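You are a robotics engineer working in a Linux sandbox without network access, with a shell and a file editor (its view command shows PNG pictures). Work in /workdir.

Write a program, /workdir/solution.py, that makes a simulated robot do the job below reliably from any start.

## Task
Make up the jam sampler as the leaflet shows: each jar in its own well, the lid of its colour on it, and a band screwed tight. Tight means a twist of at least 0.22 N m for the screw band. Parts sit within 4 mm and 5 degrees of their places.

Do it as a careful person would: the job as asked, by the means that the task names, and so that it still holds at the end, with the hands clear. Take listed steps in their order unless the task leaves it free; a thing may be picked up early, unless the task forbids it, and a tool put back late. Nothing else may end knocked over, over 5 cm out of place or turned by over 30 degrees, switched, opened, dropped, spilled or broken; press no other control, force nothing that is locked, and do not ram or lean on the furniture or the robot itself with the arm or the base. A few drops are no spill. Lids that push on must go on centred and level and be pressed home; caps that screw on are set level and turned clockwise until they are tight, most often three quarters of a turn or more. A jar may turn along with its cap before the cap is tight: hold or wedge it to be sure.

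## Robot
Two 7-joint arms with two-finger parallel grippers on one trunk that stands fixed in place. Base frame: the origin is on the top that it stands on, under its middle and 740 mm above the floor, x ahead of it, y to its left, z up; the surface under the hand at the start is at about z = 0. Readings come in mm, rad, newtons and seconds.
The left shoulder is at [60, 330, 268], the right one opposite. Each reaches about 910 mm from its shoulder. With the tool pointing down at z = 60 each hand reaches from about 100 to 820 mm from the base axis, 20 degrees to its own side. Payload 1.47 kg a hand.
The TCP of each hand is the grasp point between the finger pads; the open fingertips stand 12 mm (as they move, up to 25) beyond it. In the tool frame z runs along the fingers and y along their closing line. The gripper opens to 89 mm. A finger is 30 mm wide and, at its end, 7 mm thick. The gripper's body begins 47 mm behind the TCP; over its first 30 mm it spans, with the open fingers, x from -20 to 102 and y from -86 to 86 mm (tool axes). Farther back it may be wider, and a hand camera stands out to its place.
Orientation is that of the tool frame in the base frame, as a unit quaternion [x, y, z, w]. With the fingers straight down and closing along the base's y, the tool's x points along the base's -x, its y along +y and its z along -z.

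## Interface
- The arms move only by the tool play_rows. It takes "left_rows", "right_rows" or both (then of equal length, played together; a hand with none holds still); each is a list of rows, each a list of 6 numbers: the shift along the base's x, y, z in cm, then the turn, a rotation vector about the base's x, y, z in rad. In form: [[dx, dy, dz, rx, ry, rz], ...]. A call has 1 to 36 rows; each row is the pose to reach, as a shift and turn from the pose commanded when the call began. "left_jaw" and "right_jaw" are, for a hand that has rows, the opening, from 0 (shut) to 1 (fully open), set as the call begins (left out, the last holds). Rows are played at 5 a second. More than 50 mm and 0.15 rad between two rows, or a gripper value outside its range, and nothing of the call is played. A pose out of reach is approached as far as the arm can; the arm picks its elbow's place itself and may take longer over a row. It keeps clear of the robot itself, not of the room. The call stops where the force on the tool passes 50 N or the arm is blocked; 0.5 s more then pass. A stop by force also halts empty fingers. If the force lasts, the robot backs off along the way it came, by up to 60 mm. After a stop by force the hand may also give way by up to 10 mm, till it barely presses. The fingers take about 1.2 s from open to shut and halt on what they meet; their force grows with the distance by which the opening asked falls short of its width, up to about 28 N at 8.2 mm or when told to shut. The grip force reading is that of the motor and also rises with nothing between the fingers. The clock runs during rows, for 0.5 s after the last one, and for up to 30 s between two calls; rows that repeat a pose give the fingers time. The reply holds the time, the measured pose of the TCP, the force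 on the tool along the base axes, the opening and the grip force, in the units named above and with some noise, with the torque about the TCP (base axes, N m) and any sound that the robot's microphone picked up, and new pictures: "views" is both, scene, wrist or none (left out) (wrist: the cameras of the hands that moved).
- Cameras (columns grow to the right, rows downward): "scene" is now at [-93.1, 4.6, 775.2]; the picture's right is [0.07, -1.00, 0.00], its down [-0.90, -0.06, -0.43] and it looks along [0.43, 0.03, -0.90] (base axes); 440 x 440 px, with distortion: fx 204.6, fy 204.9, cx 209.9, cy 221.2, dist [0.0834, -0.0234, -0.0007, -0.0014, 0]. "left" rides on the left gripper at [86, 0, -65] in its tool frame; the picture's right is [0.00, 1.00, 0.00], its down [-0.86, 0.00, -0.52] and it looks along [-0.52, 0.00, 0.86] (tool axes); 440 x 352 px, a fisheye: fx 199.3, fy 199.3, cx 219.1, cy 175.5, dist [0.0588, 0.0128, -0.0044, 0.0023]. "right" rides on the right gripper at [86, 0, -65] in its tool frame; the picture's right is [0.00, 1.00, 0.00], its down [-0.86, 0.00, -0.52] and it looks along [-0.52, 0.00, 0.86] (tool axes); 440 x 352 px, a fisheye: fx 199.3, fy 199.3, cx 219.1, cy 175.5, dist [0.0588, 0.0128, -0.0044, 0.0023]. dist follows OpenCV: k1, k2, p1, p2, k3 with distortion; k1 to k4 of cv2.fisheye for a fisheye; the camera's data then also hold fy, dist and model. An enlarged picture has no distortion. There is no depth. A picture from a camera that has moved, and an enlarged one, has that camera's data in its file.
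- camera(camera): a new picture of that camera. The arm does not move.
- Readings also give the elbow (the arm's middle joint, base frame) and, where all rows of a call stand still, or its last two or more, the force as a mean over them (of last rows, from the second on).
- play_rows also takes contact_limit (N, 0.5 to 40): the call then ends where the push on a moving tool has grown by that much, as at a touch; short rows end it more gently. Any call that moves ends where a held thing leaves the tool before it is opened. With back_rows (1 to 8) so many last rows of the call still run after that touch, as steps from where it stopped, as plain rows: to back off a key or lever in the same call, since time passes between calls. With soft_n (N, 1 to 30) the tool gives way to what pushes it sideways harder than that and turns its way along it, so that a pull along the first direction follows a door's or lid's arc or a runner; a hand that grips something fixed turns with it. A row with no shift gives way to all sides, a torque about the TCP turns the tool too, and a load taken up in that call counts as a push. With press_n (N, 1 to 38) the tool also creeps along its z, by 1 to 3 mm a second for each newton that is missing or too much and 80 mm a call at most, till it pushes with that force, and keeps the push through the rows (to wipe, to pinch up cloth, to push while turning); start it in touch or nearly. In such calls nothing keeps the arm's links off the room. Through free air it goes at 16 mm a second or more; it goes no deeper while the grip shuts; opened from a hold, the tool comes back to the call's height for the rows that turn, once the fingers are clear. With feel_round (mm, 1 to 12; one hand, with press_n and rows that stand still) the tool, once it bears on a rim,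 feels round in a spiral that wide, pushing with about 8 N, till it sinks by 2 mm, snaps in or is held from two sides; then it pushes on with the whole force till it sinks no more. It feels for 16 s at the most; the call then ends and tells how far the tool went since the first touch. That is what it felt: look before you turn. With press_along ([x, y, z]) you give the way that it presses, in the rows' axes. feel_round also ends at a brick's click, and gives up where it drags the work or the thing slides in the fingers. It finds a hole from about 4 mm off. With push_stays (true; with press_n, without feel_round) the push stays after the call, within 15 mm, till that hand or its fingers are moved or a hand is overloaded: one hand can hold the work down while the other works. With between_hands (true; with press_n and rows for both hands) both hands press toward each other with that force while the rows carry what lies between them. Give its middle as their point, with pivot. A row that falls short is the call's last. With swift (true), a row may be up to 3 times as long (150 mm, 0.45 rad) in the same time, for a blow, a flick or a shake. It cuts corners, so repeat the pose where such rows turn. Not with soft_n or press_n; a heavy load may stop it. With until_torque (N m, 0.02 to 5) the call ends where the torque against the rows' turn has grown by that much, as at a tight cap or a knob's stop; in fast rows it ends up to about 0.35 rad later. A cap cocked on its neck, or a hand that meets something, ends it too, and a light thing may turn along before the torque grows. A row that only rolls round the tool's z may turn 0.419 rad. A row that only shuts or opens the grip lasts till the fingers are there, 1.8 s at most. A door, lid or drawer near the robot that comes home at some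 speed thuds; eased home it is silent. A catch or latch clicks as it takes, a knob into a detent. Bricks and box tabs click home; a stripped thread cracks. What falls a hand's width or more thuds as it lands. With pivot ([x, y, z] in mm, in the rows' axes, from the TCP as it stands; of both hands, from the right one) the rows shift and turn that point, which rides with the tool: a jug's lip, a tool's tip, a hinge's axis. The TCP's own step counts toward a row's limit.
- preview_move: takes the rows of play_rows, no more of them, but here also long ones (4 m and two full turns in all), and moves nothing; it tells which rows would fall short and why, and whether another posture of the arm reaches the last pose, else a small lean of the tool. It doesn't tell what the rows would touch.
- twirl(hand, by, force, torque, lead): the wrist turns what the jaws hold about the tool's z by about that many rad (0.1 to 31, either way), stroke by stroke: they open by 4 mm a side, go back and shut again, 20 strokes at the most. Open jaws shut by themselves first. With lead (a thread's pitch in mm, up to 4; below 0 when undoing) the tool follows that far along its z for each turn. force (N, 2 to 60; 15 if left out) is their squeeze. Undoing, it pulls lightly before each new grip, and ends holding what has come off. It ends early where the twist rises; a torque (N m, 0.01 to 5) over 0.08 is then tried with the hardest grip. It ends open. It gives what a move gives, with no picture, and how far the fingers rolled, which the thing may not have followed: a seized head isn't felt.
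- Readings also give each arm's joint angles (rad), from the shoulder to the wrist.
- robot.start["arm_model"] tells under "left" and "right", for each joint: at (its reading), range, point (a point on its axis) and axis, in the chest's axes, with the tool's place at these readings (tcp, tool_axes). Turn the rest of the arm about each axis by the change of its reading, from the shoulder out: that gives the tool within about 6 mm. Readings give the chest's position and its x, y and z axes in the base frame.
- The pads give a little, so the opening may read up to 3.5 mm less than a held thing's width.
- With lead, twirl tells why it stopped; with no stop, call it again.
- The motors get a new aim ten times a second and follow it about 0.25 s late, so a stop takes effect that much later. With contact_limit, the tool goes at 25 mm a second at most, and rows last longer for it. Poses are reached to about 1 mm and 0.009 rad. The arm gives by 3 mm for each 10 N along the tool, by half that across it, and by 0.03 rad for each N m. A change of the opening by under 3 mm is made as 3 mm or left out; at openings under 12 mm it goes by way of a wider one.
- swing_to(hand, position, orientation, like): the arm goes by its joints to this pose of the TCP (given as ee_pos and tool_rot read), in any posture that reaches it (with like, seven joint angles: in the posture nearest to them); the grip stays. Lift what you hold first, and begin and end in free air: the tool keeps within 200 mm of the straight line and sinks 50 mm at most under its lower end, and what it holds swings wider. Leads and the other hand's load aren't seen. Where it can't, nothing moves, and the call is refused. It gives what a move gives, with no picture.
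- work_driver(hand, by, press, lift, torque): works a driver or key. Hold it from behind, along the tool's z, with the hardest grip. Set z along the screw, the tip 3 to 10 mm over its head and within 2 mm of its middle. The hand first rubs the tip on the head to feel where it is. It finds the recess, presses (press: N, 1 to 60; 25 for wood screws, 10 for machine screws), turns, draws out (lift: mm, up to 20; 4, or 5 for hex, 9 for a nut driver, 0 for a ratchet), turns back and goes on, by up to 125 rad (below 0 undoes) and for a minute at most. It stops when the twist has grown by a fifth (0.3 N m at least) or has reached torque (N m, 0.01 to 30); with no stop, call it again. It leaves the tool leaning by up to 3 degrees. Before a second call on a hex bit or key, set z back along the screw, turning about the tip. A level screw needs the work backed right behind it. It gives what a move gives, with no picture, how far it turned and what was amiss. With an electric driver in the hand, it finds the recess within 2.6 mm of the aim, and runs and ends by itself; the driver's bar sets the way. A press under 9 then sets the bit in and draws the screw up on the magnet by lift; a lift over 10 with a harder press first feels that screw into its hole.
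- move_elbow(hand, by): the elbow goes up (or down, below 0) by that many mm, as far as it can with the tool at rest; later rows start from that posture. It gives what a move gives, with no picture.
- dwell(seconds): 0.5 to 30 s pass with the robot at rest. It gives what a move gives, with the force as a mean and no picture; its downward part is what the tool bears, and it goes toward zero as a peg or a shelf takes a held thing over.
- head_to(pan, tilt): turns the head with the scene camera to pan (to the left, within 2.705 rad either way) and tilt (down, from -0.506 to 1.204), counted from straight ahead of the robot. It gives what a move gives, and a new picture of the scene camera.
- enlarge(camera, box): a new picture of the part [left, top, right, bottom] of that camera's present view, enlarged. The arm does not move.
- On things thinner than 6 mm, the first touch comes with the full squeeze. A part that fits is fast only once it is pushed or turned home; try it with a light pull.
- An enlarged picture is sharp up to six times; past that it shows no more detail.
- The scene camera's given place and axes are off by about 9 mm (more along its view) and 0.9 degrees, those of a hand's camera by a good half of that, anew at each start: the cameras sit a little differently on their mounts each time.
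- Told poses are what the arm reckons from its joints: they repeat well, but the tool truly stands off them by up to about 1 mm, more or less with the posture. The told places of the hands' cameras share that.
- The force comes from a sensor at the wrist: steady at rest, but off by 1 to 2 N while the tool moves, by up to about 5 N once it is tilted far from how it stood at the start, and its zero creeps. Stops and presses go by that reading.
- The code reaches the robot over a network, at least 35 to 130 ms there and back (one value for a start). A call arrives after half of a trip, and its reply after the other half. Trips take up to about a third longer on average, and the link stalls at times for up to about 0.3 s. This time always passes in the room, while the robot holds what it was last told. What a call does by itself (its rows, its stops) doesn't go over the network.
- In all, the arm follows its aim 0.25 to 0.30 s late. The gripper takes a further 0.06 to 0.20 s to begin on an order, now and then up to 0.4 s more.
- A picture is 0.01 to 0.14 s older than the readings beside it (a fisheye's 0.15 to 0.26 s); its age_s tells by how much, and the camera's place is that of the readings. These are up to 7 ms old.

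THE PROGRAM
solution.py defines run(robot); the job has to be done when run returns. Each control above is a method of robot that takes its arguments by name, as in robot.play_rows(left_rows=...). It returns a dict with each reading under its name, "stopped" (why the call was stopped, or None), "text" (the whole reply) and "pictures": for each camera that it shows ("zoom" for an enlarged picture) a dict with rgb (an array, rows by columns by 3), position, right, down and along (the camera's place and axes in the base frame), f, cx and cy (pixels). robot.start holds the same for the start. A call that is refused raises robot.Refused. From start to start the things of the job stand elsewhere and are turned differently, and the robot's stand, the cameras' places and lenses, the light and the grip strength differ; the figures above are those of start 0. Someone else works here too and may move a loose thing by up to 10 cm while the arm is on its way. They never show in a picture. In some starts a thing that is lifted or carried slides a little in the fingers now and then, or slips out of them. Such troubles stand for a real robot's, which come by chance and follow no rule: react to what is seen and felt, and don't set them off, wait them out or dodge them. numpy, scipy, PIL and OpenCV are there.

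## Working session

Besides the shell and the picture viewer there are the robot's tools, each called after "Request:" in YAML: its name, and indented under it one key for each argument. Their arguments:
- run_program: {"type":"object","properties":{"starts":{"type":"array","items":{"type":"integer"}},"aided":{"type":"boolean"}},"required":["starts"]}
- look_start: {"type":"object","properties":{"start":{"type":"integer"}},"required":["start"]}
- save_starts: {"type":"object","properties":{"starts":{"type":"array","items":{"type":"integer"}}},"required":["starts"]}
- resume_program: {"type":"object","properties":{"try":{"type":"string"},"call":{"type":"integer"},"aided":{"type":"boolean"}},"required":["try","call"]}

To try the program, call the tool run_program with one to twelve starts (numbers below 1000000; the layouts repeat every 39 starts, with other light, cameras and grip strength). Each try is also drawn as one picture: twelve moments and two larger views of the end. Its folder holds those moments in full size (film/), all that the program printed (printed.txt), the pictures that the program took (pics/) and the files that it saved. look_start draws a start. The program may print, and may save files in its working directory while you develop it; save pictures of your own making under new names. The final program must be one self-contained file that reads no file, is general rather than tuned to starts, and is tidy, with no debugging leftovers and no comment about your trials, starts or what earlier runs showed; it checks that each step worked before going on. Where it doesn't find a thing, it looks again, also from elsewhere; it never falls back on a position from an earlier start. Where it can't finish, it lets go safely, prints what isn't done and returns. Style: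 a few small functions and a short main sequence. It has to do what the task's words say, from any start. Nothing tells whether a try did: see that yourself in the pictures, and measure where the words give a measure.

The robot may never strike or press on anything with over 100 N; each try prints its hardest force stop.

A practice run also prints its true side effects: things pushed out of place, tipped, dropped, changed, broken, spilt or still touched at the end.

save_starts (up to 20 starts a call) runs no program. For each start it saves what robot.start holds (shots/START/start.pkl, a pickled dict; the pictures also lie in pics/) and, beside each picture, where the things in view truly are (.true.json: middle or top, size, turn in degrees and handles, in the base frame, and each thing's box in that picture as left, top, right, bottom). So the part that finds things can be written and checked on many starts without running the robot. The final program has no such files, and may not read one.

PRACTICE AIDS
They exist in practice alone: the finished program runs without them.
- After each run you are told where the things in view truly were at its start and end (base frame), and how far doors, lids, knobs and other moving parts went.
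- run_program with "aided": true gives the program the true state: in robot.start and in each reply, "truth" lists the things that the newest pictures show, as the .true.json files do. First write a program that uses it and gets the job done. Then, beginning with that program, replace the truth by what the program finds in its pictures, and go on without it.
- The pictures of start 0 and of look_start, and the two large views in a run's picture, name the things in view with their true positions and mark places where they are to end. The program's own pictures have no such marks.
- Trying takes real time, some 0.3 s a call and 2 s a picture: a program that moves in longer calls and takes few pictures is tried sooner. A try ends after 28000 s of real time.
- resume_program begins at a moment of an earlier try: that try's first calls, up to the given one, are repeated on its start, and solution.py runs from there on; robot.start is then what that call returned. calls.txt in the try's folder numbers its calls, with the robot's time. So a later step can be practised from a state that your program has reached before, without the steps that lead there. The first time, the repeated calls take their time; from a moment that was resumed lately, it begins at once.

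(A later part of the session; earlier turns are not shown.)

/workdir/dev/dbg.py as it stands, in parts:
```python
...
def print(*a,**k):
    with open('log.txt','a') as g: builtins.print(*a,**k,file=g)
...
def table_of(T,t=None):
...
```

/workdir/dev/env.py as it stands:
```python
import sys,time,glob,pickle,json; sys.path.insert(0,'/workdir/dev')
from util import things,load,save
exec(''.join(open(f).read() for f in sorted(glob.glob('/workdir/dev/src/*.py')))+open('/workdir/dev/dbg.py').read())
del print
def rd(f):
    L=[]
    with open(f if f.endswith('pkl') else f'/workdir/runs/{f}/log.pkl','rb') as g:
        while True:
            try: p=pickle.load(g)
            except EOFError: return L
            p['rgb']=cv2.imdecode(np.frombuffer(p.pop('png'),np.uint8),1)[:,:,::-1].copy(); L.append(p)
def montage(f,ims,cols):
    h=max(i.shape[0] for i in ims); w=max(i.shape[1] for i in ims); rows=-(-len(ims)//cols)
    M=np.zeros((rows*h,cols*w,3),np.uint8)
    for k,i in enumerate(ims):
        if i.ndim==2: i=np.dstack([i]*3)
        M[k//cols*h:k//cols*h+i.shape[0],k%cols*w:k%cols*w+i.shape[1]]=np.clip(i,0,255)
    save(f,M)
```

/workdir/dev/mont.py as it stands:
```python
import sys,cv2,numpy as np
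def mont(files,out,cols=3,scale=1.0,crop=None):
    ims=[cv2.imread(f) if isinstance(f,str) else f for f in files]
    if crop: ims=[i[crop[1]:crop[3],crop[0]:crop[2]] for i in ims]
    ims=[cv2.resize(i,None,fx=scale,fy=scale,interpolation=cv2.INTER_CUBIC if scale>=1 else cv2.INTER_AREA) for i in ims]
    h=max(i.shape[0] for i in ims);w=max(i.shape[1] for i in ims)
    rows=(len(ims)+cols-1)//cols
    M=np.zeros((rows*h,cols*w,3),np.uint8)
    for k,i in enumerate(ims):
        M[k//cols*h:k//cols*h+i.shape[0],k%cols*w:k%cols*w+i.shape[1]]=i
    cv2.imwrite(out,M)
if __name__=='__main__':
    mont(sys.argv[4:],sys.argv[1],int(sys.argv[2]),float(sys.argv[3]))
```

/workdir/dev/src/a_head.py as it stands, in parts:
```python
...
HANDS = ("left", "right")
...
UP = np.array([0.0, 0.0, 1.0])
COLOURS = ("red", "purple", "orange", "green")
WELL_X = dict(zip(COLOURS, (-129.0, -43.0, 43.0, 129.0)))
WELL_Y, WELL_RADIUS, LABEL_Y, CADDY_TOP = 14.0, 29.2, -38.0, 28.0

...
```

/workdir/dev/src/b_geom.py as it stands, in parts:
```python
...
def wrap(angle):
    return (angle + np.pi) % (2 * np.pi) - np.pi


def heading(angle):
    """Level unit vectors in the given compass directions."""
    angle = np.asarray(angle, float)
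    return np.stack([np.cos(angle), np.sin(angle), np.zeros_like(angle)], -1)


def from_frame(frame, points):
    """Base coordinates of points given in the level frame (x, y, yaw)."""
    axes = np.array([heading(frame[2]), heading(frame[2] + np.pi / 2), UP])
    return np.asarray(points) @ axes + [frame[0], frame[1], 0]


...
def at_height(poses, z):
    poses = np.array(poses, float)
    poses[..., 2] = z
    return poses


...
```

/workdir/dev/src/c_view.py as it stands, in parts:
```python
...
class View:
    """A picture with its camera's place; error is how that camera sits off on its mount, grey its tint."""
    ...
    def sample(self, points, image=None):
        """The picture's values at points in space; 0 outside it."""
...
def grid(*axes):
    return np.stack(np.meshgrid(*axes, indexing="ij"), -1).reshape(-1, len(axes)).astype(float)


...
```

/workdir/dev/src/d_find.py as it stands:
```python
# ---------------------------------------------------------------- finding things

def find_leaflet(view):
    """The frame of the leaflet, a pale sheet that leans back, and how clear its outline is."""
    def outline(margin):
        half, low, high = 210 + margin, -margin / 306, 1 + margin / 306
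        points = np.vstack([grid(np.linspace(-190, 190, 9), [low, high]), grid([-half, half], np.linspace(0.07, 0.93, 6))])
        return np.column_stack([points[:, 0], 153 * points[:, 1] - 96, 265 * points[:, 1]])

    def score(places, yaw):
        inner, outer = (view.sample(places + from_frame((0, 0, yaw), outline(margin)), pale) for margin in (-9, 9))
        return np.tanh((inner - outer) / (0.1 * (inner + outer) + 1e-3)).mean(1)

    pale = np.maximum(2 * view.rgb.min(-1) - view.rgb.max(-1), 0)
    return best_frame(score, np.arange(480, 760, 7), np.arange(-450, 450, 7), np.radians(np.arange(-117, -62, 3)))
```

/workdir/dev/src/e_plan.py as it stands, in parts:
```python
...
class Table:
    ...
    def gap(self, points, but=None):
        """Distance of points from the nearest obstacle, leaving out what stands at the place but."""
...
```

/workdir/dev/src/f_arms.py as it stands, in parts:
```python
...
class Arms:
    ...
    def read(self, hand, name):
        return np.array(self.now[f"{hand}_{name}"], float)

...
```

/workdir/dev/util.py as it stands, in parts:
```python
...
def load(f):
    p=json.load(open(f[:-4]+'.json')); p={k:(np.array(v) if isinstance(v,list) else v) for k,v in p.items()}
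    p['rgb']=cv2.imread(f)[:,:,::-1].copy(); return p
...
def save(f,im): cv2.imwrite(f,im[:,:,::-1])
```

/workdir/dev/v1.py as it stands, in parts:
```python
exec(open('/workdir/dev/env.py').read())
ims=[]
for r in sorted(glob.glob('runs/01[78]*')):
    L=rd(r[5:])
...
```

View /workdir/view/a.png

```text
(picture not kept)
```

```bash
cd /workdir; cat > dev/v2.py <<'E'
exec(open('/workdir/dev/env.py').read())
RUNS=[r[5:] for r in sorted(glob.glob('runs/01[78]*'))]
def grey_of(p):
    v=View(p); s=v.sample(grid(np.arange(50,650,12),np.arange(-600,600,12),[0]))
    s=s[(s.min(1)>25)]; s=s[s.min(1)>0.7*s.max(1)]
    return np.median(s/s.mean(1,keepdims=True),0)*np.median(s)
# hue/sat scatter of everything on the table
H=np.zeros((200,720,3)); N=np.zeros((200,720))
for r in RUNS:
    for p in rd(r):
        if p['tag'].startswith('hover'):
            rgb=cv2.blur(p['rgb'].astype(np.float32),(5,5))/np.float32(grey_of(p))
            hsv=cv2.cvtColor(rgb,cv2.COLOR_RGB2HSV)[40:330,100:340].reshape(-1,3); c=rgb[40:330,100:340].reshape(-1,3)
            i=(hsv[:,1]*199).astype(int); j=(((hsv[:,0]+150)%360)*2).astype(int)%720
            np.add.at(H,(i,j),c); np.add.at(N,(i,j),1)
im=H/np.maximum(N,1)[...,None]; im=im/np.maximum(im.max(-1,keepdims=True),1e-3)*np.clip(np.log1p(N)/6,0,1)[...,None]*255
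im=cv2.resize(im,None,fx=2,fy=2,interpolation=cv2.INTER_NEAREST).astype(np.uint8)
for h in range(-150,210,15): cv2.line(im,((h+150)*4,385),((h+150)*4,400),(255,255,255)); cv2.putText(im,str(h),((h+150)*4+2,395),0,0.35,(255,255,255))
for s in range(1,10): cv2.putText(im,'- .%d'%s,(0,s*40+4),0,0.35,(255,255,255))
save('view/a.png',im)
E
python3 dev/v2.py
```

```text
(no output)
```

View /workdir/view/a.png

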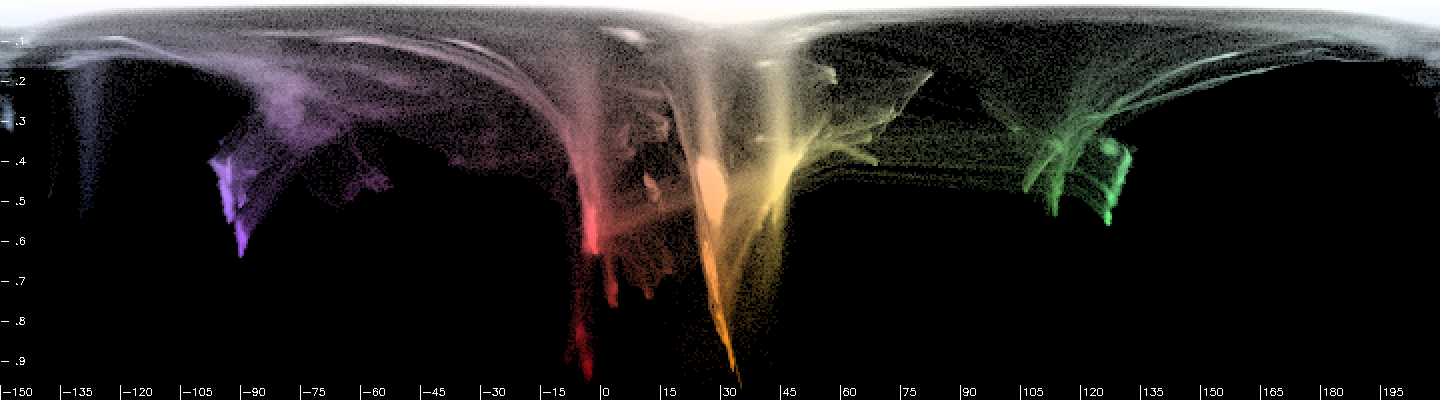

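```bash
cd /workdir; cat > dev/src/c_view.py <<'E'
# ---------------------------------------------------------------- cameras

# hue and its tolerance in degrees, then the saturations from which a tint begins to count and counts fully
TINTS = {"red": (-2, 16, 0.12, 0.3), "purple": (-75, 40, 0.06, 0.18), "orange": (29, 11, 0.3, 0.55),
         "green": (120, 35, 0.1, 0.25), "gold": (49, 16, 0.12, 0.27)}


def grid(*axes):
    return np.stack(np.meshgrid(*axes, indexing="ij"), -1).reshape(-1, len(axes)).astype(float)


def ramp(values, low, high):
    return np.clip((values - low) / (high - low), 0, 1)


class View:
    """A picture with its camera's place; error is how that camera sits off on its mount, grey its colour cast."""

    def __init__(self, picture, error=np.zeros(6), grey=None):
        self.picture = picture
        self.set_error(error)
        self.rgb = picture["rgb"].astype(np.float32)
        self.grey = self.table_grey() if grey is None else grey
        self.rgb /= np.float32(110 * self.grey)
        hue, saturation, value = cv2.split(cv2.cvtColor(cv2.GaussianBlur(self.rgb, (0, 0), 0.7), cv2.COLOR_RGB2HSV))
        saturation = saturation * value / (value + 0.1)
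        self.tints = {name: ramp(np.abs((hue - middle + 180) % 360 - 180), width, 0.6 * width) * ramp(saturation, low, high)
                      for name, (middle, width, low, high) in TINTS.items()}
        self.tints.update(any=ramp(saturation, 0.15, 0.35), pale=np.log(self.rgb.min(-1) + 0.1))

    def set_error(self, error):
        told = np.array([self.picture[name] for name in ("right", "down", "along")], float).T
        self.origin = np.array(self.picture["position"], float) + told @ error[:3]
        self.axes = told @ Rotation.from_rotvec(error[3:]).as_matrix()

    def table_grey(self):
        colours = self.sample(grid(np.arange(50, 650, 12), np.arange(-600, 600, 12), [0]))
        colours = colours[colours.min(1) > np.maximum(25, 0.65 * colours.max(1))]
        return np.median(colours / colours.mean(1, keepdims=True), 0) if len(colours) else np.ones(3)

    def project(self, points):
        lens = self.picture
        x, y, z = np.moveaxis((points - self.origin) @ self.axes, -1, 0)
        if lens.get("model") == "fisheye":
            off_axis = np.maximum(np.hypot(x, y), 1e-9)
            angle = np.arctan2(off_axis, z)
            scale = angle * np.polyval([*lens["dist"][::-1], 1], angle**2) / off_axis
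        else:
            scale = 1 / np.maximum(z, 1e-3)
            if "dist" in lens:
                square = np.minimum((x * x + y * y) * scale**2, 3)
                scale = scale * (1 + lens["dist"][0] * square + lens["dist"][1] * square**2)
        return np.stack([lens["cx"] + lens["f"] * x * scale, lens["cy"] + lens.get("fy", lens["f"]) * y * scale], -1)

    def lookup(self, pixels, image=None):
        """The picture's values at pixels; 0 outside it."""
        image = self.rgb if image is None else image
        flat = pixels.astype(np.float32).reshape(-1, 2)
        padded = np.pad(flat, ((0, 1024 - len(flat) % 1024), (0, 0))).reshape(-1, 1024, 2)
        values = cv2.remap(image, padded, None, cv2.INTER_LINEAR).reshape(-1, *image.shape[2:])
        return values[:len(flat)].reshape(*pixels.shape[:-1], *image.shape[2:])

    def sample(self, points, image=None):
        return self.lookup(self.project(points), image)

    def snap(self, dashes, reach):
        """For dashes in space: the pixel of the clearest edge within reach, and the mm per pixel across it (0 if none)."""
        ends = self.project(dashes)
        across = (ends[:, 1] - ends[:, 0])[:, ::-1] * [1, -1]
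        across /= np.linalg.norm(across, axis=1, keepdims=True)
        pixel = np.linalg.norm(dashes[:, 0] - self.origin, axis=1, keepdims=True) / self.picture["f"]
        steps = np.linspace(-1, 1, 41)
        trials = ends[:, :1] + (across * np.maximum(reach / pixel, 2))[:, None] * steps[:, None]
        soft = cv2.GaussianBlur(self.rgb, (0, 0), 0.8)
        before, after = self.lookup(trials - across[:, None], soft), self.lookup(trials + across[:, None], soft)
        contrast = np.linalg.norm(after - before, axis=-1) * (np.minimum(before, after).max(-1) > 0.05) * (1 - 0.4 * steps**2)
        best = contrast.argmax(1)
        clear = (contrast.max(1) > 0.04) & (np.abs(steps[best]) < 1)
        return trials[np.arange(len(best)), best], across * pixel * clear[:, None]


def fit_edges(views, outline, start, spread, reaches):
    """The figures near start for which outline(figures, view) lies on edges, and the share of it that does."""
    def misfit(figures):
        gaps = [((view.project(outline(figures, view)[:, 0]) - pixels) * across).sum(1)
                for view, (pixels, across) in zip(views, edges)]
        return np.concatenate(gaps)

    def residuals(offsets):
        gaps = misfit(start + offsets * spread) / (reach / 5)
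        return np.append(np.sign(gaps) * np.sqrt(np.log1p(gaps**2)), offsets)

    offsets = np.zeros(len(start))
    for reach in reaches:
        edges = [view.snap(outline(start + offsets * spread, view), reach) for view in views]
        offsets = least_squares(residuals, offsets, method="lm", ftol=1e-4).x
    seen = np.concatenate([across.any(1) for _, across in edges])
    return start + offsets * spread, np.mean(seen & (np.abs(misfit(start + offsets * spread)) < reach / 3))


def best_frame(score, xs, ys, yaws):
    """The level frame (x, y, yaw) with the highest score(places, yaw), and that score."""
    places = grid(xs, ys, [0])
    scores = np.array([score(places[:, None], yaw) for yaw in yaws])
    i, j = np.unravel_index(scores.argmax(), scores.shape)
    return np.append(places[j, :2], yaws[i]), scores.max()


E
python3 - <<'E'
s=open('/workdir/dev/src/d_find.py').read().rstrip()+'''


def find_caddy(view, near=None):
    """The rough frame of the caddy, by its row of coloured labels, and how well they match."""
    def score(places, yaw):
        labels = {colour: from_frame((0, 0, yaw), grid(x + along, [LABEL_Y], [CADDY_TOP])) for colour, x in WELL_X.items()}
        return np.mean([np.sqrt(view.sample(places + labels[colour], soft[colour]).mean(1)) for colour in COLOURS], 0)

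    blur = 8 * view.picture["f"] / view.origin[2]
    soft = {colour: cv2.GaussianBlur(view.tints[colour], (0, 0), blur) for colour in COLOURS}
    if near is None:
        along = np.zeros(1)
        near = best_frame(score, np.arange(100, 650, 14), np.arange(-450, 450, 14), np.radians(np.arange(0, 360, 6)))[0]
    along = np.linspace(-36, 36, 5)
    for span in (40, 6):
        steps = np.linspace(-span, span, 13)
        near, match = best_frame(score, near[0] + steps, near[1] + steps, near[2] + steps / 300)
    return near, match


def circle_dashes(centre, radius, angles):
    return centre + radius * heading(angles[:, None] + [0, 0.01])


def caddy_outline(caddy):
    """Dashes along the rims of the wells and the edges of the labels."""
    long, short = grid(np.linspace(-33, 33, 7), [-12, 12], [0]), grid([-39, 39], [-8, 0, 8], [0])
    label = np.concatenate([np.stack([long, long + [1, 0, 0]], 1), np.stack([short, short + [0, 1, 0]], 1)])
    well = circle_dashes([0, WELL_Y, 0], WELL_RADIUS, np.radians(np.arange(0, 360, 12)))
    one = np.concatenate([well, label + [0, LABEL_Y, 0]])
    return from_frame(caddy, np.concatenate([one + [x, 0, CADDY_TOP] for x in WELL_X.values()]))


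def calibrate(views, caddy):
    """The caddy's frame and a hand camera's error from views of the caddy from several sides, and the fit's quality."""
    def outline(figures, view):
        view.set_error(figures[3:])
        return caddy_outline(figures[:3])

    def rough_misfit(offsets):
        gaps = [view.project(outline(start + offsets * spread, view)[::9, 0]) - pixels for view, pixels in zip(views, rough)]
        return np.append(np.ravel(gaps) / 6, offsets)

    start, spread = np.append(caddy, np.zeros(6)), np.array([30, 30, 0.1, 3, 3, 4, 0.008, 0.008, 0.008])
    rough = [view.project(caddy_outline(find_caddy(view, caddy)[0])[::9, 0]) for view in views]
    start = start + least_squares(rough_misfit, np.zeros(9)).x * spread
    figures, quality = fit_edges(views, outline, start, spread, (5, 3, 2))
    return figures[:3], figures[3:], quality


'''
open('/workdir/dev/src/d_find.py','w').write(s)
E
cat > dev/c1.py <<'E'
exec(open('/workdir/dev/env.py').read())
RUNS=[r[5:] for r in sorted(glob.glob('runs/01[78]*'))]
CAL={}
for r in RUNS:
    L=rd(r); T=table_of(L[0]['truth']); t0=time.time()
    c,m=find_caddy(View(L[0])); print(r,'scene',(c-T.caddy)[:2],'%.1f'%np.degrees(wrap(c[2]-T.caddy[2])),'%.2f'%m,'%.1fs'%(time.time()-t0))
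    for h in HANDS:
        V=[View(p) for p in L if p['cam']==h and p['tag']=='calib']; t0=time.time()
        if len(V)<3: continue
        k,e,q=calibrate(V,c); CAL[r,h]=(k,e,V[0].grey)
        print('    ',h[0],(k-T.caddy)[:2],'%.2f'%np.degrees(wrap(k[2]-T.caddy[2])),e[:3],np.degrees(e[3:]),'%.2f'%q,'%.1fs'%(time.time()-t0))
pickle.dump(CAL,open('view/cal.pkl','wb'))
E
python3 dev/c1.py
```

```text
017_start3 scene [-6.   7.3] 0.1 0.75 0.1s
     l [-0.6 -1.5] 0.22 [-0.8 -1.3 -3.1] [-0.  -0.6  0.3] 0.63 0.2s
     r [-0.5 -1.2] 0.75 [2.7 2.8 2.2] [ 0.2  0.4 -0.2] 0.76 0.2s
017_start7 scene [-1.7 -7.7] 0.1 0.56 0.1s
     l [-0.3  0.3] -0.22 [ 4.5 -2.1 -9.2] [-0.3  0.1  0.1] 0.74 0.2s
     r [ 0.3 -0.2] -0.25 [ 3.7 -0.7  1. ] [ 0.3 -0.1 -0.3] 0.69 0.2s
018_start10 scene [0.7 8. ] 0.2 0.74 0.1s
     l [1.1 0.8] -0.47 [-2.3  4.9 -4.6] [ 0. -0. -0.] 0.64 0.2s
     r [ 0.6 -0.3] 0.04 [-4.4  8.8  8.1] [-0.3  0.6 -0.1] 0.80 0.2s
018_start18 scene [  9.  -13.3] -0.2 0.74 0.1s
     l [0.4 0.4] -0.10 [-2.9 -2.4 -0.1] [-0.   0.3 -0.4] 0.73 0.2s
018_start2 scene [ -6. -10.] 0.7 0.74 0.1s
     l [-0.1  0.4] 0.17 [1.6 2.3 2.7] [-0.4  0.  -0.4] 0.77 0.2s
     r [-0.3 -0.2] 0.47 [-3.5 -5.3 -0.4] [0.1 0.4 0.4] 0.75 0.2s
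018_start24 scene [-8.7  0.3] -0.8 0.75 0.1s
     l [0.3 1.1] -0.61 [ -0.8  -0.5 -10.9] [ 0.1 -0.  -0.4] 0.66 0.3s
     r [-0.3  0. ] -0.39 [ 2.1 -2.4  4.8] [-0.1  0.  -0. ] 0.75 0.2s
018_start29 scene [ -4.3 -14. ] 0.2 0.72 0.1s
     l [-0.8 -0.1] -0.60 [-1.9 -7.2 -7.7] [-0.2  0.3  0.1] 0.80 0.2s
     r [-0.7 -0.9] -0.27 [-2.9  1.7 -7.4] [ 0.5 -0.3  0.2] 0.70 0.3s
018_start34 scene [-14.7   3. ] 0.2 0.72 0.1s
     l [1.4 0. ] 0.44 [ 0.7 -0.5 -4.8] [-0.2  0.7 -0.7] 0.70 0.2s
     r [1.4 0.1] -0.05 [-5.6 -2.5 -9.9] [-0.3  0.7 -0.2] 0.76 0.2s
018_start37 scene [8. 7.] -0.4 0.76 0.1s
     l [-0.7  1.4] -0.19 [ 5.7 -0.1 -4.2] [ 0.1 -0.6 -0. ] 0.70 0.2s
     r [-0.8  0.3] 0.80 [-1.9 -0.3 -8.4] [-0.1 -0.2 -0.3] 0.76 0.2s
018_start4 scene [  6.3 -30. ] 0.0 0.71 0.1s
     l [-0.1  0.3] 0.86 [-0.4  4.9  3.2] [-0.6  0.5 -0.1] 0.79 0.2s
```

```bash
cd /workdir; cat > dev/c2.py <<'E'
exec(open('/workdir/dev/env.py').read())
CAL=pickle.load(open('view/cal.pkl','rb'))
a,b=np.meshgrid(np.arange(-190,190,.25),-np.arange(-65,65,.25)); P=np.stack([a,b,a*0+28],-1)
S=0;W=0; ims=[]; R=[]
for (r,h),(k,e,g) in CAL.items():
    for p in rd(r):
        if p['cam']==h and p['tag']=='calib':
            v=View(p,e,g); im=v.sample(from_frame(k,P)); w=(im.max(-1,keepdims=True)>0.2); S=S+im*w; W=W+w; ims.append(im)
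            d=caddy_outline(k); px,ac=v.snap(d,3); gap=((px-v.project(d[:,0]))*ac).sum(1); gap[~ac.any(1)]=np.nan; R.append(gap)
def draw(im):
    im=np.clip(im*130,0,255).astype(np.uint8)
    for q in caddy_outline((0,0,0))[:,0]: cv2.circle(im,(int((q[0]+190)*4),int((65-q[1])*4)),1,(0,255,255),-1)
    return im
montage('view/a.png',[draw(S/W),draw(ims[1])],1)
m=np.nanmedian(R,0).reshape(4,-1); s=np.nanmedian(np.abs(R-np.nanmedian(R,0)),0).reshape(4,-1)
print(m[:,:30]);print(m[:,30:]);print(s[:,:30].mean(1),s[:,30:].mean(1))
E
python3 dev/c2.py
```

```text
[[ 0.3  0.5  0.7  0.6  0.7  0.8  0.9  0.8  0.8  0.6  0.5  0.2  0.2  0.3  0.2  0.   0.2  0.  -0.1 -0.3  0.  -0.2 -0.1  0.   0.   0.1  0.1  0.2  0.3  0.4]
 [ 0.3  0.5  0.8  0.6  0.9  0.7  0.5  0.6  0.5  0.6  0.8  0.5  0.2  0.6  0.4  0.2  0.3  0.2  0.   0.   0.   0.   0.   0.1 -0.1 -0.1  0.2  0.1  0.2  0.4]
 [ 0.1  0.3  0.3  0.4  0.3  0.6  0.4  0.7  0.6  0.4  0.6  0.6  0.6  0.6  0.6  0.3  0.5  0.2  0.1  0.3  0.2  0.   0.   0.  -0.3  0.   0.2  0.   0.2  0.3]
 [ 0.   0.2  0.2  0.1  0.3  0.5  0.5  0.6  0.6  0.5  0.8  0.6  0.5  0.6  0.5  0.3  0.4  0.5  0.2  0.3  0.3  0.2  0.2  0.2  0.2  0.   0.  -0.2  0.   0. ]]
[[ 0.   0.1  0.   0.   0.   0.   0.2  0.1  0.2  0.1  0.3  0.2  0.5  0.2  0.3 -2.4  0.3  0.5  0.3  0.4]
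 [ 0.4  0.4  0.5  0.4  0.5  0.3  0.4  0.3  0.4  0.3  0.4  0.3  0.4  0.4  0.2  0.   0.2  0.   0.1  0. ]
 [-1.   0.3 -0.3  0.4 -0.3 -1.2 -0.2  0.3 -0.2 -1.8 -0.2  0.5 -0.1  0.6  0.   0.   0.  -0.5 -0.3 -0.4]
 [ 0.5  0.2  2.8  0.3  2.6 -2.   2.8 -2.2  2.9 -2.1  0.5 -1.8  0.8  0.4 -0.4 -0.5 -0.4 -0.2 -0.2 -0.4]]
[0.2 0.2 0.2 0.2] [0.2 0.2 0.5 0.2]
```

View /workdir/view/a.png

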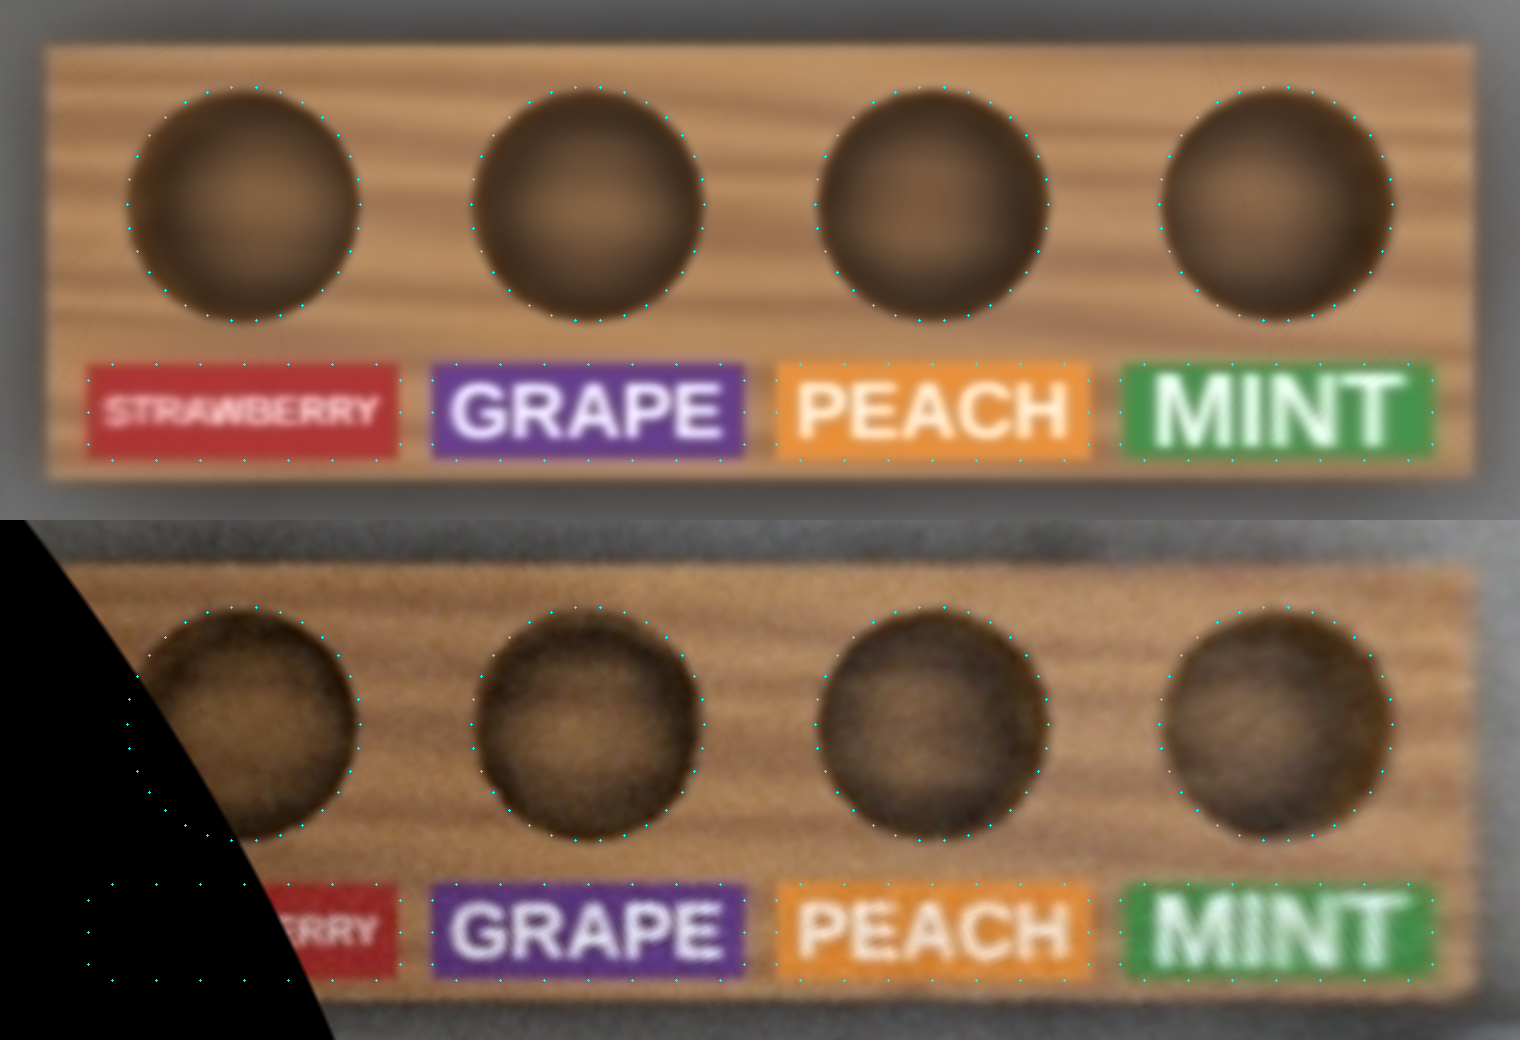

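```bash
cd /workdir; python3 - <<'E'
f='/workdir/dev/src/d_find.py'; s=open(f).read()
a=s.index('def caddy_outline'); b=s.index('def calibrate')
s=s[:a]+'''def caddy_outline(caddy):
    """Dashes along the rims of the wells and the ends of the labels."""
    label = grid([-39, 39], LABEL_Y + np.linspace(-8, 8, 5), [0])[:, None] + [[0, 0, 0], [0, 1, 0]]
    well = circle_dashes([0, WELL_Y, 0], WELL_RADIUS, np.radians(np.arange(0, 360, 12)))
    return from_frame(caddy, np.concatenate([np.concatenate([well, label]) + [x, 0, CADDY_TOP] for x in WELL_X.values()]))


'''+s[b:]
s=s.replace('0.1, 3, 3, 4, 0.008','0.1, 4, 4, 7, 0.008')
open(f,'w').write(s)
E
sed -i 's/14.0, 29.2, -38.0/14.0, 29.0, -38.0/' dev/src/a_head.py; python3 dev/c1.py | grep -v scene
cat > dev/c3.py <<'E'
exec(open('/workdir/dev/env.py').read())
CAL=pickle.load(open('view/cal.pkl','rb'))
ims={'jar':[],'lid':[],'band':[]}
for (r,h),(k,e,g) in CAL.items():
    for p in rd(r):
        if p['cam']==h and p['tag'].startswith('hover'):
            v=View(p,e,g); T=table_of(p['truth']); kind=p['tag'][6:]; ee=p['readings'][h+'_ee_pos']
            q=min([x for x in T.loose if x.kind.name==kind],key=lambda x:np.hypot(*(x.top-ee)[:2]))
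            d=v.origin-q.top; a0=np.arctan2(d[1],d[0])
            if kind=='jar':
                a,z=np.meshgrid(np.linspace(-1.6,1.6,200),np.arange(75,-5,-.25)); P=at_height(q.top,0)+28*heading(a+a0)+z[...,None]*UP
            else:
                a,b=np.meshgrid(np.arange(-33,33,.33),np.arange(-33,33,.33)); P=from_frame((*q.top[:2],a0),np.stack([b,a,a*0+q.top[2]],-1))
            im=np.clip(v.sample(P)*120,0,255).astype(np.uint8)
            if kind=='jar':
                for z in range(0,71,10): im[(75-z)*4,95:105]=(0,255,255)
            else:
                for R in (20,25,28): 
                    for t in np.arange(0,6.28,.3): im[int(100+R*3*np.sin(t)),int(100+R*3*np.cos(t))]=(0,255,255)
            ims[kind].append(im)
montage('view/a.png',ims['jar'][:16],8); montage('view/b.png',ims['lid'][:16]+ims['band'][:16],8)
E
python3 dev/c3.py; python3 dev/mont.py view/a.png 1 1 view/a.png view/b.png
```

```text
     l [-0.5 -1. ] 0.03 [-0.6 -2.6 -2.5] [-0.3 -0.8  0.6] 0.76 0.2s
     r [-0.7 -0.6] 0.55 [2.5 2.8 2.8] [0.2 0.3 0. ] 0.86 0.2s
     l [-0.4  0.2] -0.16 [ 4.3 -2.6 -8.8] [-0.3  0.2  0.1] 0.86 0.2s
     r [-0.1 -0.3] -0.22 [ 4.1 -0.9  1.6] [ 0.3 -0.1 -0.3] 0.84 0.2s
     l [1.  1.3] -0.19 [-2.1  4.  -3.8] [-0.1  0.  -0.2] 0.78 0.2s
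     r [0.7 0.1] 0.22 [-4.7  8.8  8.6] [-0.3  0.7 -0.2] 0.92 0.2s
     l [0.  0.4] -0.22 [-3.  -2.3  0.5] [ 0.1  0.2 -0.3] 0.88 0.2s
     l [-0.5  0.4] 0.10 [1.5 2.6 3.3] [-0.3 -0.  -0.3] 0.89 0.2s
     r [-0.7 -0.2] 0.23 [-3.3 -5.5  0.1] [0.1 0.2 0.6] 0.90 0.2s
     l [-0.   1.2] -0.29 [ -1.2  -1.4 -10.5] [-0.1  0.2 -0.7] 0.81 0.2s
     r [-0.7  0.2] -0.28 [ 2.2 -2.2  5.4] [-0.  -0.  -0.1] 0.89 0.2s
     l [-0.9  0.3] -0.80 [-1.7 -7.7 -7.1] [-0.3  0.2  0.4] 0.92 0.2s
     r [-0.8 -0.4] -0.22 [-2.8  1.2 -6.7] [ 0.4 -0.3  0.2] 0.83 0.2s
     l [1.4 0.5] 0.57 [ 1.1 -1.2 -4.3] [-0.3  0.6 -0.7] 0.81 0.2s
     r [1.4 0.6] 0.34 [-5.9 -3.2 -9.3] [-0.4  0.8 -0.6] 0.88 0.2s
     l [-0.5  1. ] 0.09 [ 5.9 -0.6 -3.6] [ 0.1 -0.5 -0.3] 0.83 0.2s
     r [-0.6 -0. ] 0.69 [-2.3  0.  -7.8] [-0.  -0.1 -0.2] 0.90 0.2s
     l [-0.5  0.2] 0.83 [-0.6  5.1  3.8] [-0.5  0.5 -0. ] 0.90 0.2s
```

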